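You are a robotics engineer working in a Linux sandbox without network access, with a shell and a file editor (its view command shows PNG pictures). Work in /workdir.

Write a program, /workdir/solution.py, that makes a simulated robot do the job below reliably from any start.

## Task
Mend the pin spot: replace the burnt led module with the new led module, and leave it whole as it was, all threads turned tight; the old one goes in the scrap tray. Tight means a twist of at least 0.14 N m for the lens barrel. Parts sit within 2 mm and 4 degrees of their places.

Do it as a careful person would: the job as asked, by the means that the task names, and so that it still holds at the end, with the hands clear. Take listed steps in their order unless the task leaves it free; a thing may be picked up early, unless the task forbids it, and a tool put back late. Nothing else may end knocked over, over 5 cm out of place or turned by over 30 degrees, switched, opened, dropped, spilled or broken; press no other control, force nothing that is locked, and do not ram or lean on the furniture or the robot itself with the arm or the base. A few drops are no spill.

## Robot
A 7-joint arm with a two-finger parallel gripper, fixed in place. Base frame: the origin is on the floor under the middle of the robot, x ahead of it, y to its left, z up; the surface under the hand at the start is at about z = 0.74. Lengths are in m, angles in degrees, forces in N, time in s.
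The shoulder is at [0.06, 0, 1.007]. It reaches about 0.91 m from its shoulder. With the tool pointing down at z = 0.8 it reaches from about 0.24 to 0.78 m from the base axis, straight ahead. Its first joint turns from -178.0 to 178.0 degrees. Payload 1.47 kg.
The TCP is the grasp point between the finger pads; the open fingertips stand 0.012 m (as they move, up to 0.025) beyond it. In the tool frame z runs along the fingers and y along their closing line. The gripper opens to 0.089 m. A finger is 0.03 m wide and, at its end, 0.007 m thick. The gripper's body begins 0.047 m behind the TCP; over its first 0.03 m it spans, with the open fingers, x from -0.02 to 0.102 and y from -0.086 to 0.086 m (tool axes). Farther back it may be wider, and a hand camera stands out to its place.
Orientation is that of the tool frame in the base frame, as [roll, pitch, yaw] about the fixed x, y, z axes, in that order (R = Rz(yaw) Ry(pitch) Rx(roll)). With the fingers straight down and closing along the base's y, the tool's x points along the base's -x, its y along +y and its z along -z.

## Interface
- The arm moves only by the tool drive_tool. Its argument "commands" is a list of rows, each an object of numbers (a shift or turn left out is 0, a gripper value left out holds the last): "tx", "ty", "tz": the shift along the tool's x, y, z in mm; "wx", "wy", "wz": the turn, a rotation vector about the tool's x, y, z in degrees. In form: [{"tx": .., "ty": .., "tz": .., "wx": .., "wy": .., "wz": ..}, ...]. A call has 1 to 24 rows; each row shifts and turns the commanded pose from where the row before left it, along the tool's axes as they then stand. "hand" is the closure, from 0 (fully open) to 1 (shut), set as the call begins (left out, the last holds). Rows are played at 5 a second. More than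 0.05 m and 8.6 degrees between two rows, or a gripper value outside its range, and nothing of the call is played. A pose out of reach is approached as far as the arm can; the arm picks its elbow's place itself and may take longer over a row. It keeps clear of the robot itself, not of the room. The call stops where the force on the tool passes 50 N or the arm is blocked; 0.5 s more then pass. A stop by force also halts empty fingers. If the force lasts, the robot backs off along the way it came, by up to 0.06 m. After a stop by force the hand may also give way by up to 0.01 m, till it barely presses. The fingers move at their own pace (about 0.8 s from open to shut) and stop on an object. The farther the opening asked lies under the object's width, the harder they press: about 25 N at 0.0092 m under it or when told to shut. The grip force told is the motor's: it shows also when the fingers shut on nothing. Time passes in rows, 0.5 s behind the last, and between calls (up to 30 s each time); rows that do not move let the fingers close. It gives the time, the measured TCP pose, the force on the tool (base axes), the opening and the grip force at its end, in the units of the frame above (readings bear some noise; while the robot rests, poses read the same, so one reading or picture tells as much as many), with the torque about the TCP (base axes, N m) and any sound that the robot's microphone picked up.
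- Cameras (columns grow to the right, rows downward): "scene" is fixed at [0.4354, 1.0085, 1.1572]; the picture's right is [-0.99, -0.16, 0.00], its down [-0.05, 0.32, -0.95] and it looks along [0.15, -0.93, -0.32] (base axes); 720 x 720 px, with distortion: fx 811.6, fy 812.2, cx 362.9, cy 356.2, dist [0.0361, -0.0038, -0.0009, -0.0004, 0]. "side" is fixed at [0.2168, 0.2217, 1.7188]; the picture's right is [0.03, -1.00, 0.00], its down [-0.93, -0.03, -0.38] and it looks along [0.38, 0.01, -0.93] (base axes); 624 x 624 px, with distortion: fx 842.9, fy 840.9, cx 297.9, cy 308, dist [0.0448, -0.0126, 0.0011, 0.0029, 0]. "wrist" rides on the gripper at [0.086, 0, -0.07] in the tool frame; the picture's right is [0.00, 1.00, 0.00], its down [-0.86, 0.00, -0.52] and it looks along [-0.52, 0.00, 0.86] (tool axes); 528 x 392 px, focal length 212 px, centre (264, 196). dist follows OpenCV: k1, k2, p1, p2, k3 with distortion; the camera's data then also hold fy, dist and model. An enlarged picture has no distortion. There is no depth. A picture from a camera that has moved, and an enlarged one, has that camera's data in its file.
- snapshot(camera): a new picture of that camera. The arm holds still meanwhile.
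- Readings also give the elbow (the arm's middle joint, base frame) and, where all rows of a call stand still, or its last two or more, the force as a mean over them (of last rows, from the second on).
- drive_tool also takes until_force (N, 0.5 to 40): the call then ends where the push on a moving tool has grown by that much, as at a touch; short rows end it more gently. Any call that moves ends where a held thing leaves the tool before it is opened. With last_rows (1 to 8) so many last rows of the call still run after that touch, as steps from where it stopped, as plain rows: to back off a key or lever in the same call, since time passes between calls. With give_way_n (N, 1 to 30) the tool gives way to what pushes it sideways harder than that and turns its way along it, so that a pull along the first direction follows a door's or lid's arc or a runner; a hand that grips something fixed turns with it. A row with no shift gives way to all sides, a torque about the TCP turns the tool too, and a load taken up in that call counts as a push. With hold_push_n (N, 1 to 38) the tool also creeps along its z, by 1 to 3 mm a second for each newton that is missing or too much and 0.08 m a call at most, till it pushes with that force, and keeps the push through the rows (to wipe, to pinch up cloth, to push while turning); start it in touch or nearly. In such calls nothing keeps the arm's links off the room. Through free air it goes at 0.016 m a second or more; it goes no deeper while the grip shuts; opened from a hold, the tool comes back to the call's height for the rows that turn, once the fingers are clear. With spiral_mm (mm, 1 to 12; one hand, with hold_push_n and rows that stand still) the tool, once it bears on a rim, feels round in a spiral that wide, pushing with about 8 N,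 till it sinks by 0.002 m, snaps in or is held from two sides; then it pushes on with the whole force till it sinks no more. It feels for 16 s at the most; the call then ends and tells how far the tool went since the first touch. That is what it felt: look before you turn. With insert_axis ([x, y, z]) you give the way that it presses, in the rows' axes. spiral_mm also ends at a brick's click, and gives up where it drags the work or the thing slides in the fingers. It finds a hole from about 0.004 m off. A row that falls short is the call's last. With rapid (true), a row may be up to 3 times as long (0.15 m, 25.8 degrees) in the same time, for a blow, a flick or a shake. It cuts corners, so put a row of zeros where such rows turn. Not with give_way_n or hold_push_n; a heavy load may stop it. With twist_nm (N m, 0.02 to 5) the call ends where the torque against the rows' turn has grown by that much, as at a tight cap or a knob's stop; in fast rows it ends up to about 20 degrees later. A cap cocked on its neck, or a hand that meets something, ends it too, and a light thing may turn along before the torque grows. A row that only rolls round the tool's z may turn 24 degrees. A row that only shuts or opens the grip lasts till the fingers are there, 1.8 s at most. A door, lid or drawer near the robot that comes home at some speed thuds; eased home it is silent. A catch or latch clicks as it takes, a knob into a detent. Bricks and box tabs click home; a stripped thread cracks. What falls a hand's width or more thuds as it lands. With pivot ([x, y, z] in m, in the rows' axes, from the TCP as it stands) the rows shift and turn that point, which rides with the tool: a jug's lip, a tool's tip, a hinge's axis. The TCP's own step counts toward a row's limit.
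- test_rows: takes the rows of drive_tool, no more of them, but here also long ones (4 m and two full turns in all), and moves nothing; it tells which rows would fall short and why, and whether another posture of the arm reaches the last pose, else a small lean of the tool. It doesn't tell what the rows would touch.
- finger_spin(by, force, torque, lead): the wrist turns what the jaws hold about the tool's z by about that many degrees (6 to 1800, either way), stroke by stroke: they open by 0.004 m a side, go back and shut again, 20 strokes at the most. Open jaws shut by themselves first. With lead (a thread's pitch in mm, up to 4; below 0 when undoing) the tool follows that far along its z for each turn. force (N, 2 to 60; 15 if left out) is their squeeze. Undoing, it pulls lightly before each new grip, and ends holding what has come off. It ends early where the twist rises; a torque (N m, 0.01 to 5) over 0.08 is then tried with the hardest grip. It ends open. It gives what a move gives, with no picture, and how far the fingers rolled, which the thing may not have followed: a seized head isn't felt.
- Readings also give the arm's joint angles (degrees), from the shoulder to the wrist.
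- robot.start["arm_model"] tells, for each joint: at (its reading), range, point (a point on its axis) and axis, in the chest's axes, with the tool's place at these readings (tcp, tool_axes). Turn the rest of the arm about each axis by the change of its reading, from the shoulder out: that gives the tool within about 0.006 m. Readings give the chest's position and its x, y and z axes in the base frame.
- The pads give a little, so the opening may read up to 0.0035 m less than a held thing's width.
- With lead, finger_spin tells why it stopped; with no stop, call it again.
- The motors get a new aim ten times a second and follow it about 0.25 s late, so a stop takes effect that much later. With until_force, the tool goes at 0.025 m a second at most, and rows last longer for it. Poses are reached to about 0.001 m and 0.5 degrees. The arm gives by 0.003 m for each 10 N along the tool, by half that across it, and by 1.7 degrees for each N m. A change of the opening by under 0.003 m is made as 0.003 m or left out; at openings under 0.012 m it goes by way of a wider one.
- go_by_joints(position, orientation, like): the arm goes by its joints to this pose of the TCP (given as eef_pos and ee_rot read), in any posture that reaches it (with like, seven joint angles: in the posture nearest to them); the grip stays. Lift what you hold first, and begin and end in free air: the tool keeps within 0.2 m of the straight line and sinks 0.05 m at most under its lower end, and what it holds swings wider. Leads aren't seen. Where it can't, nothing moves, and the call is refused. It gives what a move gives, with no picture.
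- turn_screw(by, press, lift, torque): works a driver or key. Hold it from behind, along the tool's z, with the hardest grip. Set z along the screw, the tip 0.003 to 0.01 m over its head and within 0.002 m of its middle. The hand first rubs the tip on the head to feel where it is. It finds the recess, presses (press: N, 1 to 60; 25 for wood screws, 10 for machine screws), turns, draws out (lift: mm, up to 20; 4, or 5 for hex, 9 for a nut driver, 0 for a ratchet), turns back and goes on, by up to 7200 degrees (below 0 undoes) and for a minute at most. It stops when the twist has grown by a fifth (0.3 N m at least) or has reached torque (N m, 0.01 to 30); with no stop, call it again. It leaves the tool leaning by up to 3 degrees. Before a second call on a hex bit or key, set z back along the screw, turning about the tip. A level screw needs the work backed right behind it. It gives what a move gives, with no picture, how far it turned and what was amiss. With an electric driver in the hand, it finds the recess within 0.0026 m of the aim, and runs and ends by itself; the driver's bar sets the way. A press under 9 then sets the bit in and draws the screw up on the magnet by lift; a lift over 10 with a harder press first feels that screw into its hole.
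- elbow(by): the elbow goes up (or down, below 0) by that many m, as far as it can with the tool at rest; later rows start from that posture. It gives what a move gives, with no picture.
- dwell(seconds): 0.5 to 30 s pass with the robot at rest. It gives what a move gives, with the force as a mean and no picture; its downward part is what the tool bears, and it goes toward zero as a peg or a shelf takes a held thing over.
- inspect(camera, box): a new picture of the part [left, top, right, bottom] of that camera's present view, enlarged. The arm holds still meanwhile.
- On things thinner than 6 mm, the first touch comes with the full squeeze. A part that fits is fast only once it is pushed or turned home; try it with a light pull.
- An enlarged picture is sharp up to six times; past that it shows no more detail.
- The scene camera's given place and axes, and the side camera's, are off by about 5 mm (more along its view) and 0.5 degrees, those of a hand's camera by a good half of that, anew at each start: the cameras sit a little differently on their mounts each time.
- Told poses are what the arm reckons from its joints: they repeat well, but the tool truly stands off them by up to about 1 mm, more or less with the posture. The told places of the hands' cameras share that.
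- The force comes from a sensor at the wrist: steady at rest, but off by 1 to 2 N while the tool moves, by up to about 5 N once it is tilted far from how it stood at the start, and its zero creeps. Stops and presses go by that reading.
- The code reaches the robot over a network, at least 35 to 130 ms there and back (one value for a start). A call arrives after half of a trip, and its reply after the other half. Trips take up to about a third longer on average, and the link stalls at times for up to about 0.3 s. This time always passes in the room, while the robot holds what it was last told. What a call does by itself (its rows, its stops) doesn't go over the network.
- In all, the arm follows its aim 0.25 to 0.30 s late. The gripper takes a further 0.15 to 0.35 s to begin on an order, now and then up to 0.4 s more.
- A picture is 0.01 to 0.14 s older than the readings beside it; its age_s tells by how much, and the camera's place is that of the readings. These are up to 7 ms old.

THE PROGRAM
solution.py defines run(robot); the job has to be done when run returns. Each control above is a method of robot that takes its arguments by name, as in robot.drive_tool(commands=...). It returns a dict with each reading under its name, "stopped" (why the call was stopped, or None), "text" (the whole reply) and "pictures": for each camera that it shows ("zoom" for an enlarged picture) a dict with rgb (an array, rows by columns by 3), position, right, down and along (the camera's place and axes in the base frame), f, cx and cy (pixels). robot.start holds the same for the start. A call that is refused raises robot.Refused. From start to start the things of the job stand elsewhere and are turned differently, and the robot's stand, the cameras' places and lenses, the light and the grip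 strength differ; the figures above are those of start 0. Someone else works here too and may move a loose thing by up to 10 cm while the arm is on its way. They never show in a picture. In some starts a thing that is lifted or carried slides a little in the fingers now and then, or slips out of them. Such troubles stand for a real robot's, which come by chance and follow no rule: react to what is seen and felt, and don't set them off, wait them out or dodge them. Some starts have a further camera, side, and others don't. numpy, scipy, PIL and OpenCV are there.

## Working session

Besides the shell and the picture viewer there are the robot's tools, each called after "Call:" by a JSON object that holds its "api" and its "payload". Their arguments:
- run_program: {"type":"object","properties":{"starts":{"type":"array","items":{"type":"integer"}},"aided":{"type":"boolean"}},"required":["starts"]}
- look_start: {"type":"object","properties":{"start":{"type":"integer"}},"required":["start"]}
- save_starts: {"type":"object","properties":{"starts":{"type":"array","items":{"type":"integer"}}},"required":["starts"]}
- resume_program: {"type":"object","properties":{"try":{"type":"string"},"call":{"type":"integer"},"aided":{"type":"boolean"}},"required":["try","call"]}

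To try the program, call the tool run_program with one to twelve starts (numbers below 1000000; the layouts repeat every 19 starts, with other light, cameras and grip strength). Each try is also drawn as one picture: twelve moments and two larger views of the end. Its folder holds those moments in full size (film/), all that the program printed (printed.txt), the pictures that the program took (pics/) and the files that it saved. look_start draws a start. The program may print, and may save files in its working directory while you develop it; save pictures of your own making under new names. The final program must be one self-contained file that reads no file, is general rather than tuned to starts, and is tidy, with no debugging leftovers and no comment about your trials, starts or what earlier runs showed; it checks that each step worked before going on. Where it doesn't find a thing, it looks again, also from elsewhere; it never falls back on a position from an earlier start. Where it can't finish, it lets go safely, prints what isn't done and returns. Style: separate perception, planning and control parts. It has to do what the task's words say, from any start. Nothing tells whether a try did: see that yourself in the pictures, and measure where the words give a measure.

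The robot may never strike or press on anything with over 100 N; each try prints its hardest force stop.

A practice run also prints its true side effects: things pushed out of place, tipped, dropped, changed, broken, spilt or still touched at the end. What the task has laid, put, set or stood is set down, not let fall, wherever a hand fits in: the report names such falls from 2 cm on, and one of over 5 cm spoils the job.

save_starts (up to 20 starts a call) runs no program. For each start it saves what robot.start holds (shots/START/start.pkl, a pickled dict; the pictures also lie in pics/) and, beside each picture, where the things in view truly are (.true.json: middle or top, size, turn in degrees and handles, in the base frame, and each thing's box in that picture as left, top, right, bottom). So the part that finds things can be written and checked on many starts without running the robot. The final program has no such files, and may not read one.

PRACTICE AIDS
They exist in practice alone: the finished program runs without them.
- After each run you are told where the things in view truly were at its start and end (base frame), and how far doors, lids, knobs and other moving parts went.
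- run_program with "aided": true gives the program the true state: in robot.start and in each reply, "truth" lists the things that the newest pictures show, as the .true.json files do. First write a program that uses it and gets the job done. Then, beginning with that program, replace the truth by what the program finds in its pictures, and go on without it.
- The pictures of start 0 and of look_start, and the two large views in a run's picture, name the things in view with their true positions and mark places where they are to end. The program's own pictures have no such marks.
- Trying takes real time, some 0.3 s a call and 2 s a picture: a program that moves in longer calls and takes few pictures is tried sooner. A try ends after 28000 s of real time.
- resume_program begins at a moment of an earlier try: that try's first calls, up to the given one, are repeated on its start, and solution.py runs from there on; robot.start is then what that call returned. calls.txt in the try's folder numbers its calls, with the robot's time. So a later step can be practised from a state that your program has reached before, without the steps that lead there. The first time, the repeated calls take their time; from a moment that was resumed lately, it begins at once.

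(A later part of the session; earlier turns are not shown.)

Call:
{"api": "resume_program", "payload": {"try": "007_start0", "call": 175, "aided": true}}

```text
start 0: the program ran to its end; ended at 505 s after 101 calls; force stops 0; side effects: ps barrel is still touched; picture: runs/008_start0/film.png
truly, at the start (base frame, m): new led module middle [0.529, 0.096, 0.747], turned -49.0 degrees; reflector cup middle [0.59, 0.3, 0.817], turned -90.0 degrees; mounted lens middle [0.59, 0.3, 0.834], turned -90.0 degrees; lens barrel middle [0.59, 0.3, 0.819], turned -90.0 degrees; burnt led module middle [0.59, 0.3, 0.801], turned -90.0 degrees; scrap top [0.658, 0.006, 0.744], turned -106.0 degrees; scrap tray middle [0.658, 0.006, 0.752], turned -106.0 degrees
truly, at the end (base frame, m): reflector cup middle [0.589, 0.3, 0.817], turned -88.0 degrees; mounted lens middle [0.589, 0.3, 0.834], turned -90.0 degrees; lens barrel middle [0.59, 0.3, 0.819], turned 89.0 degrees; burnt led module middle [0.658, 0.005, 0.751], turned -91.0 degrees; scrap top [0.658, 0.006, 0.744], turned -106.0 degrees; pin spot body middle [0.59, 0.3, 0.769], turned -90.0 degrees; pin spot leaflet middle [0.816, 0.338, 0.873], turned -94.0 degrees; scrap tray middle [0.658, 0.006, 0.752], turned -106.0 degrees
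 118.7] F [-1.9, 0.1, 0.4] T [-0.09, -0.05, 0.36] w 0.054 24.8 j7 -77.9  ['mean force: [-1.47, -0.7, 0.43]']
   TRUE lens barrel [0.59, 0.3, 0.819] 89.0 0 [0.791, 0.846]
   TRUE pin spot body [0.59, 0.3, 0.769] -90.0 0 [0.74, 0.798]
tight 490.6 [0.5903, 0.299, 0.8257] [-179.9, 0.3, 114.8] F [-0.5, -2.1, 0.6] T [-0.04, -0.1, 0.27] w 0.0536 24.7 j7 -74.5  ['mean force: [-0.59, -1.31, 0.8]']
tight 491.8 [0.5898, 0.3007, 0.8257] [-179.8, 0.3, 110.9] F [-1.3, 0.7, 0.5] T [-0.1, -0.01, 0.17] w 0.0532 24.3 j7 -70.8  ['mean force: [-0.88, -0.22, 0.61]']
tight 493.1 [0.5902, 0.2991, 0.826] [-179.9, 0.3, 106.1] F [-1.6, -2.5, 0.9] T [-0.03, -0.1, 0.04] w 0.0524 24.6 j7 -66.6  ['mean force: [-1.65, -1.65, 0.97]']
tight 494.3 [0.5899, 0.3001, 0.826] [-179.9, 0.4, 103.6] F [-0.8, -1.7, 0.2] T [-0.04, -0.12, 0.65] w 0.0524 24.9 j7 -64.1  ['mean force: [-0.62, -1.66, 0.2]']
   TRUE lens barrel [0.59, 0.3, 0.819] 89.0 0 [0.791, 0.846]
   TRUE pin spot body [0.59, 0.3, 0.769] -90.0 0 [0.74, 0.798]
tight 495.8 [0.5898, 0.301, 0.826] [-179.9, 0.2, 99.5] F [0.6, 1.9, 0.3] T [-0.02, 0.0, 0.62] w 0.0532 25.4 j7 -60.4  ['mean force: [0.71, 0.98, 0.32]']
tight 497.1 [0.5902, 0.2988, 0.8258] [-179.9, 0.2, 94.9] F [-1.5, -2.4, 1.0] T [-0.02, -0.1, 0.51] w 0.0536 25.1 j7 -56.3  ['mean force: [-1.44, -1.59, 0.92]']
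tight 498.3 [0.5899, 0.3006, 0.8258] [-179.9, 0.2, 90.8] F [0.1, 1.7, 0.1] T [-0.07, -0.07, 0.39] w 0.054 24.6 j7 -52.5  ['mean force: [0.19, 0.42, 0.04]']
tight 499.6 [0.5899, 0.2994, 0.8257] [-179.9, 0.3, 86.8] F [-2.0, -1.7, 0.9] T [-0.12, -0.1, 0.32] w 0.054 24.9 j7 -48.9  ['mean force: [-1.74, -1.5, 0.81]']
   TRUE lens barrel [0.59, 0.3, 0.819] 89.0 0 [0.791, 0.847]
   TRUE pin spot body [0.59, 0.3, 0.769] -90.0 0 [0.74, 0.798]
tight 500.9 [0.5899, 0.3005, 0.8259] [-179.9, 0.3, 82.5] F [0.5, 0.6, 0.2] T [-0.03, -0.04, 0.19] w 0.0536 24.9 j7 -44.8  ['mean force: [0.28, 0.41, 0.12]']
tight 502.2 [0.5899, 0.2998, 0.8261] [179.9, 0.3, 78.4] F [-0.8, -1.0, 0.7] T [-0.03, -0.05, 0.06] w 0.0528 24.7 j7 -41.0  ['mean force: [-0.82, -0.61, 0.7]']
tight 503.4 [0.5898, 0.2995, 0.8262] [179.9, 0.3, 74.5] F [-1.3, -2.6, 0.6] T [0.0, -0.1, 0.26] w 0.052 25.0 j7 -37.5  ['mean force: [-1.26, -2.34, 0.66]']
tight 504.7 [0.5901, 0.3008, 0.8261] [-180.0, 0.1, 71.5] F [0.8, -0.1, 0.3] T [0.0, -0.08, 0.67] w 0.0528 24.9 j7 -34.8  ['mean force: [0.09, -0.98, 0.37]']
   TRUE lens barrel [0.59, 0.3, 0.819] 89.0 0 [0.791, 0.847]
   TRUE pin spot body [0.59, 0.3, 0.769] -90.0 0 [0.74, 0.798]
```

```bash
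cd /workdir; cut -c1-230 runs/008_start0/printed.txt | grep -v -e "^move" -e "^back" -e "w 0.06" | sed 's/stopped in row/STOP/; s/.mean force[^]]*\].//' | head -110
```

```text
start 348.2 [0.5897, 0.2999, 0.8362] [179.9, 0.1, 135.0] F [-0.9, 0.2, -1.0] T [-0.06, -0.09, 0.02] w 0.052 24.8 j7 -92.6  ['5.86 times; it has an f, cx and cy of its own']
drive 350.8 [0.5897, 0.2999, 0.8359] [179.9, 0.1, 84.4] F [-1.0, -0.3, 2.9] T [-0.01, -0.04, 0.03] w 0.052 24.7 j7 -46.2  
   TRUE lens barrel [0.59, 0.3, 0.824] 39.0 0 [0.797, 0.852]
grip 356.8 [0.5896, 0.2998, 0.8351] [179.9, -0.2, -169.9] F [-0.4, -1.0, 0.8] T [-0.07, -0.06, 0.0] w 0.054 25.1 j7 -143.5  []
turn 359.7 [0.5896, 0.2997, 0.8346] [-180.0, -0.3, 79.8] F [-1.2, -0.1, 2.8] T [-0.06, -0.36, 0.03] w 0.054 24.5 j7 -42.3  
   TRUE lens barrel [0.59, 0.3, 0.824] -71.0 0 [0.796, 0.852]
   TRUE pin spot body [0.59, 0.3, 0.769] -90.0 0 [0.74, 0.798]
grip 365.7 [0.5893, 0.3, 0.8343] [-179.8, 0.1, -169.7] F [-0.7, -0.3, 0.2] T [-0.01, -0.07, 0.0] w 0.0532 25.1 j7 -143.5  []
turn 368.6 [0.5897, 0.3, 0.8337] [-179.9, 0.1, 79.9] F [-0.1, 0.4, 2.9] T [-0.06, 0.16, 0.03] w 0.0532 24.7 j7 -42.4  
grip 374.8 [0.5898, 0.2999, 0.8331] [180.0, -0.2, -170.0] F [-0.7, -0.3, 0.1] T [-0.05, -0.11, -0.02] w 0.0528 25.5 j7 -143.5  []
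turn 377.6 [0.5896, 0.2997, 0.8325] [180.0, 0.0, 79.8] F [-0.8, 0.2, 2.6] T [-0.05, -0.09, 0.03] w 0.0528 24.9 j7 -42.4  
grip 383.9 [0.5902, 0.3, 0.8319] [-179.9, 0.0, -170.0] F [-0.7, -0.8, 0.8] T [-0.15, -0.08, 0.0] w 0.054 24.6 j7 -143.4  []
turn 387.2 [0.5898, 0.2993, 0.8314] [-179.9, 0.1, 79.9] F [-3.5, -2.7, 4.0] T [-0.09, -0.09, 0.03] w 0.054 25.1 j7 -42.6  
   TRUE lens barrel [0.59, 0.3, 0.822] -42.0 0 [0.794, 0.85]
   TRUE pin spot body [0.59, 0.3, 0.769] -90.0 0 [0.74, 0.798]
grip 393.6 [0.5912, 0.3003, 0.8305] [-180.0, 0.2, -169.8] F [-0.3, -2.1, 0.9] T [-0.1, -0.13, -0.01] w 0.0536 25.6 j7 -143.6  []
turn 397.3 [0.5895, 0.2984, 0.83] [180.0, 0.1, 80.4] F [-3.5, -4.4, 3.9] T [-0.23, 0.05, 0.03] w 0.0536 25.5 j7 -43.1  
grip 403.7 [0.5918, 0.3001, 0.8297] [-180.0, 0.3, -170.1] F [-1.2, -2.5, 1.1] T [-0.1, -0.11, -0.01] w 0.0528 25.0 j7 -143.3  []
turn 407.3 [0.5895, 0.2987, 0.8291] [-179.8, 0.3, 80.0] F [-7.3, -6.3, 5.3] T [-0.33, 0.05, 0.04] w 0.0524 24.7 j7 -42.7  
grip 414.1 [0.5928, 0.3005, 0.8289] [-180.0, 0.4, -170.0] F [-1.0, -4.8, 2.3] T [-0.1, -0.13, -0.01] w 0.054 24.7 j7 -143.4  []
turn 418.2 [0.5901, 0.3017, 0.8279] [179.7, 0.1, 80.1] F [-3.6, -4.4, 2.9] T [-0.05, 0.14, 0.02] w 0.0524 24.7 j7 -42.4  
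   TRUE lens barrel [0.59, 0.3, 0.82] -24.0 0 [0.792, 0.848]
   TRUE pin spot body [0.59, 0.3, 0.769] -90.0 0 [0.74, 0.798]
grip 425.0 [0.5916, 0.3003, 0.8279] [179.6, 0.1, -170.2] F [-1.1, -2.9, 1.5] T [-0.16, -0.1, -0.01] w 0.054 25.1 j7 -143.5  []
turn 429.9 [0.5898, 0.2984, 0.8267] [-179.8, -0.1, 80.1] F [-6.8, -6.9, 5.3] T [-0.23, 0.1, 0.03] w 0.0536 25.2 j7 -43.2  
grip 436.4 [0.5928, 0.3006, 0.8266] [-179.8, 0.2, -170.4] F [-0.1, -4.0, 2.1] T [-0.09, -0.05, -0.01] w 0.0536 25.2 j7 -143.1  []
turn 440.9 [0.5896, 0.2972, 0.826] [-179.8, 0.5, 79.8] F [-10.5, -11.2, 7.0] T [-0.13, 0.03, 0.07] w 0.0536 24.7 j7 -42.6  
grip 447.4 [0.5942, 0.301, 0.8261] [179.7, 0.6, -170.3] F [-0.7, -7.4, 2.9] T [-0.23, -0.11, 0.0] w 0.054 24.6 j7 -143.3  []
turn 448.6 [0.5942, 0.2998, 0.8259] [179.7, 0.5, 174.4] F [-0.1, 0.1, 0.6] T [-0.06, -0.06, -0.06] w 0.054 24.6 j7 -129.2 STOP 3: the torque grew by the 
   TRUE lens barrel [0.59, 0.3, 0.819] 113.0 0 [0.791, 0.847]
   TRUE pin spot body [0.59, 0.3, 0.769] -90.0 0 [0.74, 0.798]
drive 450.0 [0.5942, 0.2998, 0.8259] [179.7, 0.5, 174.4] F [-0.5, 0.3, 0.4] T [-0.06, -0.1, -0.04] w 0.054 25.3 j7 -129.2  []
grip 453.5 [0.5901, 0.3003, 0.826] [179.9, 0.2, -169.9] F [-0.4, 0.6, 0.6] T [-0.04, -0.05, 0.01] w 0.0524 24.8 j7 -143.5  []
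tight 454.8 [0.59, 0.3002, 0.826] [179.9, 0.2, -171.8] F [-1.1, 0.3, 0.5] T [-0.05, -0.11, 0.06] w 0.0524 24.8 j7 -141.7  []
tight 456.1 [0.59, 0.3002, 0.826] [179.9, 0.2, -173.4] F [-0.8, 0.2, 0.5] T [-0.03, -0.1, 0.08] w 0.0524 24.5 j7 -140.2  []
tight 457.3 [0.59, 0.3002, 0.826] [179.9, 0.2, -175.4] F [-0.4, -0.1, 0.6] T [0.03, -0.06, 0.09] w 0.0524 25.3 j7 -138.4  []
tight 458.6 [0.59, 0.3002, 0.826] [179.9, 0.2, -177.5] F [-0.3, 0.0, -0.1] T [0.0, -0.05, 0.14] w 0.0524 24.9 j7 -136.5  []
   TRUE lens barrel [0.59, 0.3, 0.819] 107.0 0 [0.791, 0.847]
   TRUE pin spot body [0.59, 0.3, 0.769] -90.0 0 [0.74, 0.798]
tight 459.9 [0.59, 0.3003, 0.826] [179.9, 0.2, -179.3] F [-0.7, 0.2, -0.3] T [-0.06, -0.12, 0.15] w 0.0524 24.7 j7 -134.8  []
tight 461.1 [0.59, 0.3003, 0.8259] [179.9, 0.2, 178.6] F [-0.6, -0.2, 0.2] T [-0.02, -0.1, 0.17] w 0.0524 25.2 j7 -132.9  []
tight 462.4 [0.59, 0.3003, 0.8259] [179.9, 0.2, 176.7] F [-0.3, -0.1, 0.0] T [-0.01, -0.07, 0.18] w 0.0524 24.4 j7 -131.1  []
tight 463.6 [0.59, 0.3003, 0.8259] [179.9, 0.2, 174.6] F [-0.3, 0.5, 0.2] T [-0.09, -0.06, 0.2] w 0.0524 25.3 j7 -129.2  []
   TRUE lens barrel [0.59, 0.3, 0.819] 99.0 0 [0.791, 0.847]
   TRUE pin spot body [0.59, 0.3, 0.769] -90.0 0 [0.74, 0.798]
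tight 465.0 [0.59, 0.3003, 0.8259] [179.9, 0.2, 172.7] F [0.0, 0.5, 0.5] T [-0.08, -0.03, 0.23] w 0.0524 25.5 j7 -127.4  []
tight 466.3 [0.59, 0.3003, 0.8259] [179.9, 0.2, 170.8] F [-0.4, 0.3, 0.5] T [-0.07, -0.07, 0.23] w 0.0524 24.7 j7 -125.8  []
tight 467.5 [0.59, 0.3003, 0.8259] [179.9, 0.2, 168.5] F [-0.4, 0.4, 0.5] T [-0.08, -0.08, 0.23] w 0.0524 24.7 j7 -123.6  []
tight 468.8 [0.59, 0.3003, 0.8259] [179.9, 0.2, 166.6] F [-0.4, 0.5, 0.1] T [-0.09, -0.09, 0.24] w 0.0524 25.0 j7 -121.9  []
   TRUE lens barrel [0.59, 0.3, 0.819] 91.0 0 [0.791, 0.847]
   TRUE pin spot body [0.59, 0.3, 0.769] -90.0 0 [0.74, 0.798]
tight 470.1 [0.5899, 0.3003, 0.8259] [179.9, 0.2, 165.1] F [-0.4, -0.2, 0.2] T [-0.02, -0.08, 0.48] w 0.052 24.7 j7 -120.5  []
tight 471.4 [0.5894, 0.3003, 0.8258] [180.0, 0.2, 163.7] F [-3.1, -1.3, 1.1] T [-0.02, -0.1, 0.73] w 0.0524 25.0 j7 -119.2  []
tight 472.6 [0.5902, 0.3, 0.8256] [180.0, 0.2, 161.3] F [-0.4, -0.7, 0.2] T [-0.03, -0.13, 0.65] w 0.0528 25.1 j7 -117.1  []
tight 473.9 [0.59, 0.3001, 0.8255] [180.0, 0.2, 159.3] F [-0.8, 0.3, 0.6] T [-0.14, -0.09, 0.55] w 0.0532 24.7 j7 -115.2  []
   TRUE lens barrel [0.59, 0.3, 0.819] 90.0 0 [0.791, 0.846]
   TRUE pin spot body [0.59, 0.3, 0.769] -90.0 0 [0.74, 0.798]
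tight 475.2 [0.5901, 0.3, 0.8255] [-180.0, 0.2, 157.2] F [-0.2, 0.1, 0.4] T [-0.06, -0.08, 0.57] w 0.0536 25.0 j7 -113.3  []
tight 476.5 [0.5898, 0.3001, 0.8254] [-180.0, 0.1, 155.3] F [-0.8, 0.5, 0.6] T [-0.07, -0.11, 0.51] w 0.0536 25.2 j7 -111.5  []
tight 477.7 [0.5899, 0.3001, 0.8254] [180.0, 0.2, 153.0] F [-0.4, 0.2, 0.6] T [-0.08, -0.09, 0.47] w 0.054 24.1 j7 -109.4  []
tight 479.0 [0.5898, 0.3002, 0.8253] [-179.9, 0.1, 150.9] F [-2.5, -1.6, 0.6] T [0.02, -0.03, 0.37] w 0.054 25.4 j7 -107.5  []
   TRUE lens barrel [0.59, 0.3, 0.819] 90.0 0 [0.791, 0.847]
   TRUE pin spot body [0.59, 0.3, 0.769] -90.0 0 [0.74, 0.798]
tight 480.4 [0.5894, 0.3006, 0.8253] [-179.9, 0.0, 146.9] F [-1.9, 0.3, 0.1] T [-0.02, -0.03, 0.27] w 0.054 24.9 j7 -103.8  []
tight 481.6 [0.5911, 0.2993, 0.8253] [-180.0, 0.1, 142.7] F [0.7, -1.3, 0.2] T [-0.03, -0.16, 0.21] w 0.0536 24.7 j7 -100.2  []
tight 482.9 [0.5897, 0.3006, 0.8258] [-179.9, 0.1, 138.6] F [-2.3, -1.7, 0.9] T [-0.09, -0.06, 0.07] w 0.0528 25.2 j7 -96.2  []
tight 484.1 [0.5907, 0.2995, 0.8258] [-179.9, 0.1, 134.8] F [0.6, -1.9, 0.1] T [-0.05, -0.06, 0.31] w 0.052 25.0 j7 -92.9  []
   TRUE lens barrel [0.59, 0.3, 0.819] 90.0 0 [0.791, 0.847]
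   TRUE pin spot body [0.59, 0.3, 0.769] -90.0 0 [0.74, 0.798]
tight 485.4 [0.5899, 0.3004, 0.8258] [-179.8, 0.1, 131.6] F [-0.8, 0.4, 0.4] T [-0.07, -0.06, 0.66] w 0.0528 24.4 j7 -89.8  []
tight 486.7 [0.5901, 0.3, 0.8257] [-179.8, 0.1, 127.0] F [-1.5, -0.2, 0.3] T [-0.01, -0.06, 0.54] w 0.0536 24.5 j7 -85.7  []
tight 488.0 [0.5904, 0.2992, 0.8257] [-179.9, 0.2, 122.8] F [0.2, -2.4, -0.2] T [0.01, -0.11, 0.4] w 0.054 25.1 j7 -81.8  []
tight 489.2 [0.5899, 0.3009, 0.8257] [-179.8, 0.2, 118.7] F [-1.9, 0.1, 0.4] T [-0.09, -0.05, 0.36] w 0.054 24.8 j7 -77.9  []
   TRUE lens barrel [0.59, 0.3, 0.819] 89.0 0 [0.791, 0.846]
   TRUE pin spot body [0.59, 0.3, 0.769] -90.0 0 [0.74, 0.798]
tight 490.6 [0.5903, 0.299, 0.8257] [-179.9, 0.3, 114.8] F [-0.5, -2.1, 0.6] T [-0.04, -0.1, 0.27] w 0.0536 24.7 j7 -74.5  []
tight 491.8 [0.5898, 0.3007, 0.8257] [-179.8, 0.3, 110.9] F [-1.3, 0.7, 0.5] T [-0.1, -0.01, 0.17] w 0.0532 24.3 j7 -70.8  []
tight 493.1 [0.5902, 0.2991, 0.826] [-179.9, 0.3, 106.1] F [-1.6, -2.5, 0.9] T [-0.03, -0.1, 0.04] w 0.0524 24.6 j7 -66.6  []
tight 494.3 [0.5899, 0.3001, 0.826] [-179.9, 0.4, 103.6] F [-0.8, -1.7, 0.2] T [-0.04, -0.12, 0.65] w 0.0524 24.9 j7 -64.1  []
   TRUE lens barrel [0.59, 0.3, 0.819] 89.0 0 [0.791, 0.846]
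   TRUE pin spot body [0.59, 0.3, 0.769] -90.0 0 [0.74, 0.798]
tight 495.8 [0.5898, 0.301, 0.826] [-179.9, 0.2, 99.5] F [0.6, 1.9, 0.3] T [-0.02, 0.0, 0.62] w 0.0532 25.4 j7 -60.4  []
tight 497.1 [0.5902, 0.2988, 0.8258] [-179.9, 0.2, 94.9] F [-1.5, -2.4, 1.0] T [-0.02, -0.1, 0.51] w 0.0536 25.1 j7 -56.3  []
tight 498.3 [0.5899, 0.3006, 0.8258] [-179.9, 0.2, 90.8] F [0.1, 1.7, 0.1] T [-0.07, -0.07, 0.39] w 0.054 24.6 j7 -52.5  []
tight 499.6 [0.5899, 0.2994, 0.8257] [-179.9, 0.3, 86.8] F [-2.0, -1.7, 0.9] T [-0.12, -0.1, 0.32] w 0.054 24.9 j7 -48.9  []
   TRUE lens barrel [0.59, 0.3, 0.819] 89.0 0 [0.791, 0.847]
   TRUE pin spot body [0.59, 0.3, 0.769] -90.0 0 [0.74, 0.798]
tight 500.9 [0.5899, 0.3005, 0.8259] [-179.9, 0.3, 82.5] F [0.5, 0.6, 0.2] T [-0.03, -0.04, 0.19] w 0.0536 24.9 j7 -44.8  []
tight 502.2 [0.5899, 0.2998, 0.8261] [179.9, 0.3, 78.4] F [-0.8, -1.0, 0.7] T [-0.03, -0.05, 0.06] w 0.0528 24.7 j7 -41.0  []
tight 503.4 [0.5898, 0.2995, 0.8262] [179.9, 0.3, 74.5] F [-1.3, -2.6, 0.6] T [0.0, -0.1, 0.26] w 0.052 25.0 j7 -37.5  []
tight 504.7 [0.5901, 0.3008, 0.8261] [-180.0, 0.1, 71.5] F [0.8, -0.1, 0.3] T [0.0, -0.08, 0.67] w 0.0528 24.9 j7 -34.8  []
   TRUE lens barrel [0.59, 0.3, 0.819] 89.0 0 [0.791, 0.847]
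   TRUE pin spot body [0.59, 0.3, 0.769] -90.0 0 [0.74, 0.798]
```

```bash
cd /workdir; cat > dev/collect.py <<'EOF'
import numpy as np, pickle, cv2
from scipy.spatial.transform import Rotation as Rot
def down(yaw): return Rot.from_euler('xyz',[180,0,yaw],degrees=True)
LOG=[]
class Lost(Exception): pass
class A:
    def __init__(s,robot):
        s.r=robot; s.take(robot.start,'start'); s.sync(); s.known={}
        for t in robot.start['truth']:
            if 'centre' in t: s.known[t['name']]=t
    def sync(s): s.cp=s.p.copy(); s.cR=s.R
    def take(s,r,tag=''):
        s.last=r; s.p=np.array(r['eef_pos']); s.R=Rot.from_euler('xyz',r['ee_rot'],degrees=True)
        known=('time','eef_pos','ee_rot','ft_force','ft_torque','gripper_width','gripper_force','joint angles','elbow','chest','joints allow','mean force','stopped in')
        extra=[l for l in r['text'].split('\n') if not l.startswith(known)]
        print(tag,r['time'],r['eef_pos'],r['ee_rot'],'F',r['ft_force'],'T',r['ft_torque'],'w',r['gripper_width'],r['gripper_force'],'J',r['joint angles'],r['stopped'] or '',extra or '')
        return r
    def move(s,p,yaw,step=0.03,turn=8,tag='move',still=0,pre=0,free=True,**k):
        R1=down(yaw); d=np.array(p)-s.cp; rv=(s.cR.inv()*R1).as_rotvec()
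        n=int(max(1,np.ceil(np.linalg.norm(d)/step),np.ceil(np.degrees(np.linalg.norm(rv))/turn)))
        rows=[];R=s.cR
        for i in range(n):
            t=R.inv().apply(d/n)*1000; w=np.degrees(rv/n)
            rows.append(dict(tx=t[0],ty=t[1],tz=t[2],wx=w[0],wy=w[1],wz=w[2])); R=R*Rot.from_rotvec(rv/n)
        rows=[dict(tx=0)]*pre+[{a:float(b) for a,b in r.items()} for r in rows]+[dict(tx=0)]*still
        r=s.take(s.r.drive_tool(commands=rows,**k),tag)
        if r['stopped']: s.sync()
        else:
            s.cp=np.array(p,float); s.cR=R1
            if free:
                s.cp+=0.3*(s.p-s.cp); s.cR=s.cR*Rot.from_rotvec(0.3*(s.cR.inv()*s.R).as_rotvec())
        if r['stopped'] and 'left the tool' in r['stopped']: raise Lost()
        return r
    def grip(s,w): return s.take(s.r.drive_tool(commands=[dict(tx=0)],hand=H(w)),'grip')
    def keep(s,r,tag):
        pic=dict(list(r['pictures'].values())[0]); pic['rgb']=cv2.imencode('.png',pic['rgb'])[1]
        LOG.append(dict(tag=tag,pic=pic,p=s.p,R=s.R.as_matrix(),truth=r['truth'],w=s.last['gripper_width'],J=s.last['joint angles']))
        for t in r['truth']:
            if 'centre' in t:
                o=s.known.get(t['name'])
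                if o is None or o['centre']!=t['centre'] or o['tilt']!=t['tilt']: print('   TRUE',tag,t['name'],t['centre'],t['yaw'],'tilt',t['tilt'],'rel',np.round(s.R.inv().apply(t['centre']-s.p)*1000,1))
                s.known[t['name']]=t
    def snap(s,tag,cam='wrist'): s.keep(s.r.snapshot(camera=cam),tag)
    def zoom(s,tag,p,size=0.085):
        pos=s.p+s.R.apply([0.086,0,-0.07]); d=np.array(p)-pos; z=d@s.R.apply([-.517,0,.856])
        u=264+212.5*(d@s.R.apply([0,1,0]))/z; v=196+212.5*(d@s.R.apply([-.856,0,-.517]))/z
        h=212.5*size/z/2; w=h*528/392
        s.keep(s.r.inspect(camera='wrist',box=[int(u-w),int(v-h),int(u+w),int(v+h)]),tag)
def H(w): return float(np.clip(1-w/0.089,0,1))
#        height, dia, tcp over foot, foot in lamp, depth of fit
P={'lens barrel':(0.056,0.054,0.040,0.797,0.047),'mounted lens':(0.016,0.044,0.0305,0.824,0.006),'reflector cup':(0.026,0.044,0.029,0.804,0.004),
   'burnt led module':(0.014,0.036,0.030,0.794,0.004),'new led module':(0.014,0.036,0.030,0.794,0.004)}
def run(robot):
    try: job(robot)
    finally: pickle.dump(LOG,open('log.pkl','wb'))
def job(robot):
    a=A(robot)
    L=np.array(a.known['lens barrel']['centre'][:2]); az=np.degrees(np.arctan2(L[1],L[0]-0.06)); Y=az+115
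    at=lambda p,z:np.array([p[0],p[1],z])
    a.take(robot.go_by_joints(position=[0.45,0.1,1.12],orientation=[180,0,170],like=[14,-10,0,100,0,90,-156]),'joints'); a.sync()
    a.snap('survey')
    a.move([0.62,0.12,1.10],170); a.snap('survey')
    a.move(at(L,0.96),Y); a.zoom('cal',at(L,0.84),0.14)
    for y in (az+160,az+40,Y):
        a.move(at(L,0.892),y,still=1); a.zoom('cal',at(L,0.84))
    others=[np.array(a.known[n]['centre'][:2]) for n in ('new led module','scrap tray')]
    spots=[]
    for n in range(3):
        c=[L+[x,y] for x in np.arange(-0.25,0.01,0.01) for y in np.arange(-0.1,0.25,0.01)]
        c=[p for p in c if np.abs(p-L).max()>0.13 and np.linalg.norm(p-others[0])>0.1 and np.linalg.norm(p-others[1])>0.14 and all(np.linalg.norm(p-q)>0.1 for q in spots)]
        spots.append(min(c,key=lambda p:np.linalg.norm(p-L)))
    print(spots)
    a.move(at(spots[0],0.89),Y,hand=H(0.02)); a.snap('spot'); a.move(at(spots[0],0.772),Y); a.move(at(spots[0],0.758),Y,step=0.001,until_force=3,tag='touch')
    a.move(at(spots[0],0.89),Y,hand=0); a.move(at(L,0.89),az+40,hand=H(0.068))
    z=0.8305
    a.move(at(L,z),az+40)
    for i in range(16):
        a.grip(0.03); z+=0.002/3
        a.move(at(L,z),az+160,turn=20,free=False,tag='undo')
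        if i>=8:
            r=a.move(at(L,z+0.004),az+160,step=0.002,free=False,tag='pull',until_force=4)
            if not r['stopped'] and r['ft_force'][2]>-3: break
            a.move(at(L,z),az+160,free=False)
        a.move(at(L,z),az+40,turn=23,pre=4,hand=H(0.066),tag='back')
    def lift(name,p):
        h,d,g,f,dep=P[name]
        a.move(at(p,a.cp[2]+0.012),yaw(),step=0.004,tag='lift')
        top=(0.851 if name=='lens barrel' else f+dep+0.012)+g
        a.move(at(p,top),yaw(),step=0.012,tag='lift')
        a.zoom('held '+name,at(a.p,a.p[2]-g+h-0.008))
    def yaw(): return a.cR.as_euler('xyz',degrees=True)[2]
    def pick(name):
        h,d,g,f,dep=P[name]
        for i in range(3):
            t=a.known[name]
            a.move(at(a.cp,max(a.cp[2],0.89)),Y,hand=H(d+0.03))
            a.move(at(t['centre'],0.89),Y); a.snap('over '+name)
            t=a.known[name]
            if t['tilt']>10: print('TIPPED'); raise SystemExit
            a.move(at(t['centre'],t['foot_top_z'][0]+h+0.045),Y,still=1); a.zoom('look '+name,at(t['centre'],t['foot_top_z'][0]+h-0.005))
            if np.linalg.norm(np.array(a.known[name]['centre'])-t['centre'])<0.002: break
        a.move(at(t['centre'],t['foot_top_z'][0]+g),Y,hand=H(d+0.014),step=0.015); a.grip(d-0.02)
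    def put(name,p,z):
        h,d,g,f,dep=P[name]
        a.move(at(p,a.cp[2]),Y,step=0.025,tag='carry'); a.move(at(p,z+g+0.012),Y,step=0.02,tag='carry')
        a.zoom('held '+name,at(a.p,a.p[2]-g+h-0.008))
        a.move(at(p,z+g-0.006),Y,step=0.002,until_force=3,tag='down'); a.grip(d+0.012)
        a.move(at(p,z+h+0.045),Y,still=1); a.zoom('put '+name,at(p,z+h-0.005))
    def insert(name):
        h,d,g,f,dep=P[name]
        a.move(at(L,a.cp[2]),Y,step=0.025,tag='carry')
        a.zoom('held '+name,at(a.p,a.p[2]-g+h-0.008))
        off=np.array(a.known[name]['centre'])[:2]-a.p[:2]
        q=L-(off if np.linalg.norm(off)>0.0015 else 0)
        a.move(at(q,f+dep+g+0.002),Y,step=0.005)
        a.move(at(q,f+g-0.003),Y,step=0.0015 if dep<0.01 else 0.003,until_force=4,tag='down')
        if a.p[2]>f+g+0.0022:
            a.take(robot.drive_tool(commands=[dict(tz=0)]*3,hold_push_n=6,spiral_mm=3),'spiral'); a.sync()
        if name=='lens barrel': return
        a.grip(d+0.012)
        a.move(at(L,f+h+0.045),Y,still=1); a.zoom('seated '+name,at(L,f+h-0.005))
    def transfer(name,act,held=False):
        for i in range(4):
            try:
                if not held: pick(name)
                held=False
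                lift(name,a.cp.copy()); act(); return
            except Lost:
                print('LOST',name); a.snap('lost '+name); a.take(robot.dwell(seconds=1),'dwell'); a.snap('lost '+name,'scene'); a.snap('lost '+name)
    transfer('lens barrel',lambda:put('lens barrel',spots[2],0.74),True)
    transfer('mounted lens',lambda:put('mounted lens',spots[1],0.74))
    transfer('reflector cup',lambda:put('reflector cup',spots[0],0.74))
    a.move(at(a.cp,0.9),Y); a.move(at(a.known['scrap tray']['centre'],0.92),Y); a.snap('tray')
    transfer('burnt led module',lambda:put('burnt led module',a.known['scrap tray']['centre'],0.744))
    for n in ('new led module','reflector cup','mounted lens','lens barrel'): transfer(n,lambda:insert(n))
    z=a.p[2]-0.0005
    y0=Y
    for i in range(14):
        z-=0.002*(y0-az-40)/360
        r=a.move(at(L,z),az+40,turn=15,free=False,tag='screw',twist_nm=0.15)
        if r['stopped']: break
        a.move(at(L,z),az+160,turn=23,pre=4,hand=H(0.066),tag='back'); a.grip(0.03); y0=az+160
    a.grip(0.068); a.move(at(L,0.892),Y,still=1); a.zoom('end',at(L,0.84))
EOF
cp dev/collect.py solution.py
```

```text
(no output)
```

Call:
{"api": "run_program", "payload": {"starts": [1,6,9,12], "aided": true}}

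```text
start 1: the program ran to its end; ended at 329 s after 209 calls; force stops 0; side effects: none; picture: runs/009_start1/film.png
truly, at the start (base frame, m): new led module middle [0.583, -0.032, 0.747], turned 159.0 degrees; reflector cup middle [0.64, 0.15, 0.817], turned -90.0 degrees; mounted lens middle [0.64, 0.15, 0.834], turned -90.0 degrees; lens barrel middle [0.64, 0.15, 0.819], turned -90.0 degrees; burnt led module middle [0.64, 0.15, 0.801], turned -90.0 degrees; scrap top [0.709, -0.035, 0.744], turned -96.0 degrees; pin spot body middle [0.64, 0.15, 0.769], turned -90.0 degrees
truly, at the end (base frame, m): new led module middle [0.64, 0.15, 0.801], turned 162.0 degrees; reflector cup middle [0.64, 0.15, 0.817], turned -94.0 degrees; mounted lens middle [0.64, 0.151, 0.834], turned -91.0 degrees; lens barrel middle [0.64, 0.15, 0.819], turned -117.0 degrees; burnt led module middle [0.709, -0.034, 0.751], turned -89.0 degrees; scrap top [0.709, -0.035, 0.744], turned -96.0 degrees; pin spot body middle [0.64, 0.15, 0.769], turned -91.0 degrees; scrap tray middle [0.709, -0.035, 0.752], turned -96.0 degrees; pin spot leaflet middle [0.905, 0.159, 0.873], turned -81.0 degrees
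 [-0.01, 0.0, -0.01] w 0.0519 28.3 J [-3.4, 34.9, 21.9, 94.0, -15.6, 54.0, -150.0]  
screw 305.4 [0.6398, 0.1491, 0.8318] [-179.9, 0.2, 53.9] F [-1.0, -3.6, 0.3] T [0.08, -0.05, 0.03] w 0.0519 27.6 J [15.4, 33.0, -1.1, 94.1, 0.6, 53.0, -39.8]  
back 308.9 [0.6402, 0.1508, 0.833] [179.8, -0.1, 174.4] F [0.0, -0.1, 0.3] T [0.03, -0.01, 0.01] w 0.0657 0.2 J [-3.7, 35.1, 22.3, 93.7, -15.3, 54.3, -150.4]  
grip 310.4 [0.6401, 0.1493, 0.8332] [-180.0, -0.1, 174.3] F [-0.6, -2.1, 1.0] T [-0.09, 0.07, 0.0] w 0.0519 28.5 J [-3.6, 35.0, 22.2, 93.7, -15.4, 54.5, -150.3]  
screw 312.6 [0.6397, 0.1492, 0.8325] [179.9, -0.1, 54.4] F [-1.5, -1.9, 2.8] T [0.0, 0.05, 0.03] w 0.0519 27.3 J [15.0, 32.8, -0.7, 94.5, 0.5, 52.7, -40.3]  
back 315.7 [0.6405, 0.1504, 0.8319] [179.9, -0.2, 174.4] F [0.5, 0.0, 0.5] T [0.0, 0.07, 0.01] w 0.0657 0.1 J [-3.8, 35.3, 22.5, 93.5, -15.6, 54.5, -150.4]  
grip 317.3 [0.6405, 0.1495, 0.8321] [-180.0, -0.2, 174.3] F [0.1, -2.3, 0.8] T [-0.02, 0.09, -0.02] w 0.0519 27.8 J [-3.8, 35.3, 22.4, 93.5, -15.6, 54.5, -150.3]  
screw 319.6 [0.6395, 0.1491, 0.8316] [179.9, -0.1, 54.2] F [-2.6, -4.5, 3.4] T [0.06, 0.06, 0.03] w 0.0519 28.0 J [14.9, 32.8, -0.6, 94.7, 0.4, 52.4, -40.0]  
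back 323.2 [0.6401, 0.1506, 0.8316] [179.9, 0.3, 174.4] F [0.5, 0.1, 0.5] T [0.0, 0.06, 0.0] w 0.0657 0.1 J [-4.0, 35.0, 22.7, 94.2, -15.9, 53.7, -150.0]  
grip 324.6 [0.64, 0.1493, 0.8319] [-180.0, 0.2, 174.2] F [-0.4, -2.6, 1.4] T [-0.02, 0.06, -0.01] w 0.0519 28.0 J [-4.0, 35.0, 22.6, 94.2, -15.9, 53.8, -149.9]  
screw 325.9 [0.6392, 0.1501, 0.8315] [-179.8, 0.3, 138.0] F [-0.9, 0.4, 0.2] T [-0.1, 0.07, -0.16] w 0.0519 27.5 J [1.2, 34.0, 16.3, 94.3, -11.8, 53.4, -116.0] stopped in row 4: the torque grew by the amount asked; the commanded pose is now the measured one 
grip 327.1 [0.6402, 0.1496, 0.8313] [-179.8, 0.3, 138.5] F [0.4, 0.0, 0.1] T [0.0, 0.06, 0.01] w 0.0676 0.0 J [1.1, 34.2, 16.4, 94.0, -11.8, 53.5, -116.5]  
move 328.8 [0.641, 0.1487, 0.8924] [179.8, -0.1, 130.0] F [0.4, -0.1, 0.2] T [0.03, 0.05, 0.0] w 0.0676 0.1 J [1.3, 29.6, 16.2, 90.4, -8.9, 61.1, -110.2]  
   TRUE end new led module [0.64, 0.15, 0.801] 162.0 tilt 0 rel [ 1.5 -0.2 91.4]
   TRUE end reflector cup [0.64, 0.15, 0.817] -94.0 tilt 0 rel [ 1.5 -0.2 75.4]
   TRUE end mounted lens [0.64, 0.151, 0.834] -91.0 tilt 0 rel [ 2.3  0.5 58.4]
   TRUE end lens barrel [0.64, 0.15, 0.819] -117.0 tilt 0 rel [ 1.5 -0.2 73.4]
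   TRUE end pin spot body [0.64, 0.15, 0.769] -91.0 tilt 0 rel [  1.4  -0.4 123.4]

start 6: the program ran to its end; ended at 304 s after 207 calls; force stops 0; side effects: none; picture: runs/009_start6/film.png
truly, at the start (base frame, m): new led module middle [0.533, 0.09, 0.747], turned -78.0 degrees; reflector cup middle [0.64, 0.25, 0.817], turned -90.0 degrees; mounted lens middle [0.64, 0.25, 0.834], turned -90.0 degrees; lens barrel middle [0.64, 0.25, 0.819], turned -90.0 degrees; burnt led module middle [0.64, 0.25, 0.801], turned -90.0 degrees; scrap top [0.632, -0.018, 0.744], turned -92.0 degrees; pin spot body middle [0.64, 0.25, 0.769], turned -90.0 degrees; scrap tray middle [0.632, -0.018, 0.752], turned -92.0 degrees
truly, at the end (base frame, m): new led module middle [0.64, 0.25, 0.801], turned -78.0 degrees; reflector cup middle [0.64, 0.25, 0.817], turned -90.0 degrees; mounted lens middle [0.64, 0.25, 0.834], turned -90.0 degrees; lens barrel middle [0.64, 0.25, 0.819], turned -120.0 degrees; burnt led module middle [0.632, -0.018, 0.751], turned -90.0 degrees; scrap top [0.632, -0.018, 0.744], turned -92.0 degrees; pin spot body middle [0.64, 0.25, 0.769], turned -90.0 degrees; pin spot leaflet middle [0.883, 0.209, 0.873], turned -96.0 degrees; scrap tray middle [0.632, -0.018, 0.752], turned -92.0 degrees
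2, -0.5, 0.4] T [0.08, 0.03, -0.01] w 0.0659 0.1 J [5.1, 41.9, 24.7, 83.2, -19.0, 58.7, -149.2]  
grip 278.0 [0.6406, 0.25, 0.8329] [179.9, 0.2, -176.9] F [0.2, -0.7, 1.4] T [0.06, 0.01, 0.0] w 0.054 28.2 J [5.1, 41.9, 24.6, 83.3, -19.0, 58.7, -149.0]  
screw 280.2 [0.6391, 0.2493, 0.8322] [179.9, -0.1, 62.9] F [-3.3, -2.5, 1.5] T [0.07, -0.02, 0.04] w 0.054 27.6 J [22.4, 39.0, 1.1, 84.2, -0.9, 56.7, -39.1]  
back 283.6 [0.6407, 0.2502, 0.8323] [-179.9, 0.1, -176.6] F [0.4, -0.5, 0.3] T [0.07, 0.04, 0.0] w 0.0659 0.0 J [5.2, 42.1, 24.7, 83.0, -19.2, 59.0, -149.2]  
grip 285.1 [0.6408, 0.2501, 0.8321] [180.0, 0.0, -176.7] F [0.6, -0.4, 0.2] T [0.11, 0.06, 0.0] w 0.0536 27.6 J [5.2, 42.2, 24.6, 83.0, -19.1, 59.0, -149.2]  
screw 287.5 [0.6394, 0.2492, 0.8312] [180.0, 0.1, 62.9] F [-3.0, -2.8, 1.8] T [0.1, -0.02, 0.03] w 0.0536 27.6 J [22.2, 39.3, 1.4, 83.9, -1.1, 57.0, -38.9]  
back 291.1 [0.6405, 0.2495, 0.8309] [179.9, -0.2, -176.7] F [0.1, -0.2, 0.1] T [0.05, 0.02, 0.0] w 0.0659 0.1 J [4.9, 42.4, 25.0, 82.9, -19.2, 59.1, -149.2]  
grip 292.6 [0.6404, 0.2498, 0.8311] [179.9, -0.2, -176.8] F [-0.1, -0.8, 0.1] T [0.05, 0.03, 0.0] w 0.0536 28.0 J [5.0, 42.4, 25.0, 82.8, -19.2, 59.2, -149.1]  
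screw 294.8 [0.6395, 0.2496, 0.8305] [179.9, -0.1, 62.9] F [-3.2, -2.6, 1.4] T [0.04, 0.0, 0.01] w 0.0536 28.0 J [22.2, 39.2, 1.5, 84.2, -1.2, 56.4, -38.9]  
back 298.2 [0.6402, 0.2508, 0.8314] [-179.8, 0.3, -176.7] F [-0.1, -0.4, 0.1] T [0.09, -0.02, -0.01] w 0.0659 0.1 J [5.1, 42.1, 25.0, 83.3, -19.7, 58.7, -148.7]  
grip 299.7 [0.6406, 0.25, 0.8301] [-179.9, 0.2, -176.8] F [0.3, -0.2, 0.2] T [0.1, 0.01, 0.0] w 0.0536 27.8 J [5.0, 42.2, 24.9, 83.3, -19.6, 58.6, -148.8]  
screw 300.9 [0.6401, 0.25, 0.8298] [-179.9, -0.2, 152.1] F [-1.6, -0.4, 1.2] T [0.07, -0.01, -0.18] w 0.054 27.8 J [8.7, 41.4, 19.8, 83.2, -15.2, 58.3, -120.2] stopped in row 4: the torque grew by the amount asked; the commanded pose is now the measured one 
grip 302.4 [0.6412, 0.2492, 0.83] [-179.9, -0.2, 152.1] F [0.5, -0.3, 0.1] T [0.07, 0.05, -0.01] w 0.068 0.1 J [8.7, 41.5, 19.7, 82.9, -15.2, 58.4, -120.3]  
move 303.8 [0.6401, 0.2493, 0.8927] [179.8, 0.0, 138.6] F [0.3, -0.6, 0.2] T [0.09, 0.03, -0.01] w 0.068 0.1 J [9.9, 36.6, 18.5, 79.9, -12.0, 65.3, -108.6]  
   TRUE end reflector cup [0.64, 0.25, 0.817] -90.0 tilt 0 rel [ 0.5  0.2 75.7]
   TRUE end mounted lens [0.64, 0.25, 0.834] -90.0 tilt 0 rel [ 0.5  0.3 58.7]
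   TRUE end lens barrel [0.64, 0.25, 0.819] -120.0 tilt 0 rel [ 0.5  0.2 73.7]

start 9: the program ran to its end; ended at 314 s after 207 calls; force stops 0; side effects: none; picture: runs/009_start9/film.png
truly, at the start (base frame, m): new led module middle [0.434, 0.062, 0.747], turned -34.0 degrees; reflector cup middle [0.59, 0.25, 0.817], turned -90.0 degrees; mounted lens middle [0.59, 0.25, 0.834], turned -90.0 degrees; lens barrel middle [0.59, 0.25, 0.819], turned -90.0 degrees; burnt led module middle [0.59, 0.25, 0.801], turned -90.0 degrees; scrap top [0.612, -0.014, 0.744], turned -102.0 degrees
truly, at the end (base frame, m): new led module middle [0.59, 0.251, 0.801], turned -33.0 degrees; reflector cup middle [0.59, 0.251, 0.817], turned -95.0 degrees; mounted lens middle [0.59, 0.25, 0.834], turned -96.0 degrees; lens barrel middle [0.59, 0.25, 0.819], turned 154.0 degrees; burnt led module middle [0.611, -0.014, 0.751], turned -90.0 degrees; scrap top [0.612, -0.014, 0.744], turned -102.0 degrees; pin spot body middle [0.59, 0.25, 0.769], turned -90.0 degrees; pin spot leaflet middle [0.789, 0.34, 0.873], turned -92.0 degrees; scrap tray middle [0.612, -0.014, 0.752], turned -102.0 degrees
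3.1, 56.5, -151.6]  
grip 286.6 [0.5902, 0.2503, 0.8658] [179.9, 0.1, -174.9] F [0.5, 2.1, 0.6] T [-0.02, 0.05, 0.01] w 0.052 28.4 J [6.5, 29.7, 22.5, 96.3, -13.0, 56.5, -151.5]  
screw 288.9 [0.5897, 0.25, 0.8651] [179.9, -0.2, 64.7] F [-3.0, -0.5, 2.8] T [-0.05, 0.04, 0.02] w 0.052 28.2 J [22.6, 27.8, 3.1, 96.8, -1.7, 55.3, -38.3]  
back 292.4 [0.5905, 0.2503, 0.8642] [179.8, 0.2, -175.0] F [0.2, 0.4, -0.1] T [-0.05, 0.03, -0.01] w 0.0655 0.1 J [4.4, 30.3, 25.0, 96.3, -14.7, 56.5, -150.5]  
grip 293.9 [0.5904, 0.2505, 0.8647] [179.9, 0.1, -174.8] F [0.7, 0.2, 0.4] T [-0.09, 0.1, -0.01] w 0.0524 27.7 J [4.5, 30.2, 24.9, 96.2, -14.7, 56.7, -150.6]  
screw 296.2 [0.5895, 0.2497, 0.8643] [-180.0, -0.2, 64.8] F [-1.9, -0.4, 0.7] T [-0.14, 0.06, 0.02] w 0.052 27.6 J [20.7, 27.9, 5.3, 96.8, -2.8, 55.2, -37.8]  
back 299.2 [0.5902, 0.2501, 0.8631] [180.0, 0.1, -174.9] F [0.4, 0.4, 0.1] T [-0.03, 0.07, -0.01] w 0.0655 0.0 J [4.5, 30.3, 24.9, 96.3, -14.8, 56.6, -150.5]  
grip 300.7 [0.5902, 0.2503, 0.8646] [179.9, 0.1, -175.0] F [-0.2, -0.1, 2.4] T [0.02, 0.1, 0.03] w 0.0524 27.8 J [4.6, 30.3, 24.9, 96.2, -14.7, 56.7, -150.5]  
screw 303.0 [0.5897, 0.2498, 0.8639] [179.9, 0.1, 65.0] F [-2.1, -0.8, 1.6] T [-0.01, 0.02, 0.02] w 0.0524 27.6 J [20.9, 28.1, 5.2, 96.6, -3.1, 55.5, -37.7]  
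back 306.1 [0.5906, 0.2502, 0.8638] [180.0, 0.0, -174.8] F [0.1, 0.5, 0.0] T [-0.07, 0.02, 0.0] w 0.0655 0.2 J [4.9, 30.4, 24.6, 96.0, -14.5, 56.8, -150.7]  
grip 307.4 [0.5903, 0.2504, 0.8635] [179.9, -0.1, -175.0] F [0.5, 1.1, 0.2] T [-0.04, 0.11, 0.02] w 0.0524 28.1 J [4.9, 30.4, 24.5, 96.0, -14.4, 56.8, -150.6]  
screw 309.7 [0.5896, 0.2501, 0.863] [180.0, -0.1, 79.0] F [0.0, 0.6, 0.2] T [-0.02, 0.07, -0.21] w 0.052 27.9 J [19.0, 28.2, 7.4, 96.7, -4.1, 55.4, -51.1] stopped in row 8: the torque grew by the amount asked; the commanded pose is now the measured one 
grip 311.0 [0.5896, 0.25, 0.863] [-180.0, -0.1, 79.5] F [0.4, 0.1, 0.1] T [0.0, 0.06, 0.0] w 0.0677 0.1 J [18.9, 28.2, 7.5, 96.7, -4.2, 55.4, -51.6]  
move 313.4 [0.5896, 0.2493, 0.8918] [180.0, 0.0, 140.7] F [0.3, 0.2, -0.3] T [-0.03, 0.04, -0.01] w 0.0677 0.2 J [9.9, 27.1, 18.5, 94.8, -9.6, 59.7, -109.3]  
   TRUE end new led module [0.59, 0.251, 0.801] -33.0 tilt 0 rel [ 0.8  1.6 90.8]
   TRUE end reflector cup [0.59, 0.251, 0.817] -95.0 tilt 0 rel [ 0.8  1.6 74.8]
   TRUE end mounted lens [0.59, 0.25, 0.834] -96.0 tilt 0 rel [ 0.1  0.8 57.8]
   TRUE end lens barrel [0.59, 0.25, 0.819] 154.0 tilt 0 rel [ 0.1  0.8 72.8]

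start 12: the program ran to its end; ended at 93 s after 57 calls; force stops 0; side effects: none; picture: runs/009_start12/film.png
truly, at the start (base frame, m): new led module middle [0.75, -0.061, 0.747], turned 1.0 degrees; reflector cup middle [0.69, 0.1, 0.817], turned -90.0 degrees; mounted lens middle [0.69, 0.1, 0.834], turned -90.0 degrees; lens barrel middle [0.69, 0.1, 0.819], turned -90.0 degrees; burnt led module middle [0.69, 0.1, 0.801], turned -90.0 degrees; scrap top [0.605, -0.035, 0.744], turned -8.0 degrees; scrap tray middle [0.605, -0.035, 0.752], turned -8.0 degrees; pin spot body middle [0.69, 0.1, 0.769], turned -90.0 degrees
truly, at the end (base frame, m): new led module middle [0.75, -0.061, 0.747], turned 1.0 degrees; reflector cup middle [0.69, 0.1, 0.817], turned -90.0 degrees; mounted lens middle [0.69, 0.1, 0.834], turned -90.0 degrees; lens barrel middle [0.644, 0.236, 0.767], turned 170.0 degrees; burnt led module middle [0.69, 0.1, 0.801], turned -90.0 degrees; scrap top [0.605, -0.035, 0.744], turned -8.0 degrees; pin spot body middle [0.69, 0.1, 0.769], turned -90.0 degrees; scrap tray middle [0.605, -0.035, 0.752], turned -8.0 degrees; pin spot leaflet middle [0.93, 0.035, 0.873], turned -77.0 degrees
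0.8]  
undo 69.2 [0.69, 0.1002, 0.8355] [180.0, 0.2, 169.4] F [0.1, 0.2, 0.3] T [0.02, -0.02, 0.01] w 0.0523 25.0 J [10.2, 40.2, -1.5, 81.7, 1.0, 57.9, -160.9]  
back 72.5 [0.6898, 0.0999, 0.8353] [-179.9, 0.1, 49.0] F [-0.3, -0.2, 0.0] T [0.02, -0.04, -0.01] w 0.066 0.0 J [26.4, 43.0, -24.2, 80.7, 18.8, 60.3, -50.4]  
grip 73.9 [0.69, 0.1004, 0.8354] [-179.9, 0.0, 49.5] F [-0.7, 0.2, 0.7] T [0.07, 0.01, -0.01] w 0.0523 24.8 J [26.3, 43.0, -24.1, 80.7, 18.7, 60.4, -50.8]  
undo 76.0 [0.6897, 0.1004, 0.8361] [180.0, 0.1, 169.3] F [-0.3, 0.6, 0.2] T [0.0, 0.01, -0.03] w 0.0523 24.9 J [10.3, 40.1, -1.6, 81.6, 1.2, 58.2, -160.9]  
back 79.2 [0.6901, 0.1002, 0.8361] [180.0, -0.1, 49.3] F [-0.2, 0.1, 0.2] T [-0.01, -0.03, 0.0] w 0.066 0.1 J [26.6, 43.0, -24.6, 80.8, 19.1, 60.3, -50.9]  
grip 80.6 [0.69, 0.1003, 0.8361] [-179.9, 0.0, 49.3] F [-1.0, 0.2, 0.5] T [0.03, -0.02, -0.01] w 0.0523 25.1 J [26.6, 43.0, -24.5, 80.8, 19.1, 60.3, -50.9]  
undo 82.4 [0.6894, 0.1006, 0.8366] [180.0, 0.2, 169.5] F [0.0, 0.2, 0.2] T [0.01, 0.01, 0.0] w 0.0523 24.8 J [10.5, 40.1, -1.9, 81.7, 1.4, 58.1, -161.2]  
pull 83.7 [0.6901, 0.1002, 0.8401] [180.0, 0.2, 169.3] F [-0.2, 0.0, -0.7] T [0.01, -0.02, -0.01] w 0.0523 25.3 J [10.5, 39.9, -1.9, 81.4, 1.4, 58.5, -161.1]  
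lift 85.1 [0.6898, 0.1001, 0.8525] [180.0, 0.2, 169.3] F [0.0, 0.0, -0.5] T [0.01, 0.01, 0.0] w 0.0523 24.5 J [10.4, 39.0, -1.8, 80.8, 1.3, 60.1, -161.0]  
lift 86.6 [0.69, 0.0997, 0.8918] [180.0, 0.2, 169.3] F [-0.2, 0.0, -0.8] T [0.01, -0.03, 0.0] w 0.0523 24.9 J [10.1, 36.7, -1.5, 77.9, 0.9, 65.2, -160.8]  
   TRUE held lens barrel lens barrel [0.69, 0.1, 0.88] -87.0 tilt 0 rel [ 0.1  0.3 11.8]
carry 88.5 [0.6026, 0.2215, 0.891] [179.8, 0.2, 129.5] F [-0.2, -0.5, 0.0] T [0.07, -0.02, 0.0] w 0.03 0.1 J [26.0, 26.0, -4.5, 95.1, 2.2, 58.8, -108.7] stopped in row 7: the held thing left the tool; the commanded pose is now the measured one 
LOST lens barrel
   TRUE lost lens barrel lens barrel [0.644, 0.236, 0.767] 170.0 tilt 90 rel [-14.7  40.7 124.2]
dwell 90.2 [0.6027, 0.2214, 0.8912] [179.8, 0.1, 129.6] F [-0.1, -0.1, 0.2] T [0.02, -0.01, -0.01] w 0.03 0.1 J [25.9, 26.0, -4.5, 95.0, 2.3, 58.8, -108.8]  
move 91.9 [0.6028, 0.2212, 0.8913] [179.7, 0.1, 123.8] F [-0.2, 0.0, 0.2] T [0.0, -0.02, 0.0] w 0.084 0.1 J [26.6, 26.0, -5.2, 95.0, 2.7, 58.8, -103.3]  
move 92.9 [0.6431, 0.2366, 0.8899] [179.9, 0.0, 123.9] F [-0.5, 0.1, 0.1] T [-0.01, -0.05, 0.0] w 0.084 0.0 J [25.5, 35.1, -4.6, 80.9, 2.9, 64.0, -103.5]  
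TIPPED
```

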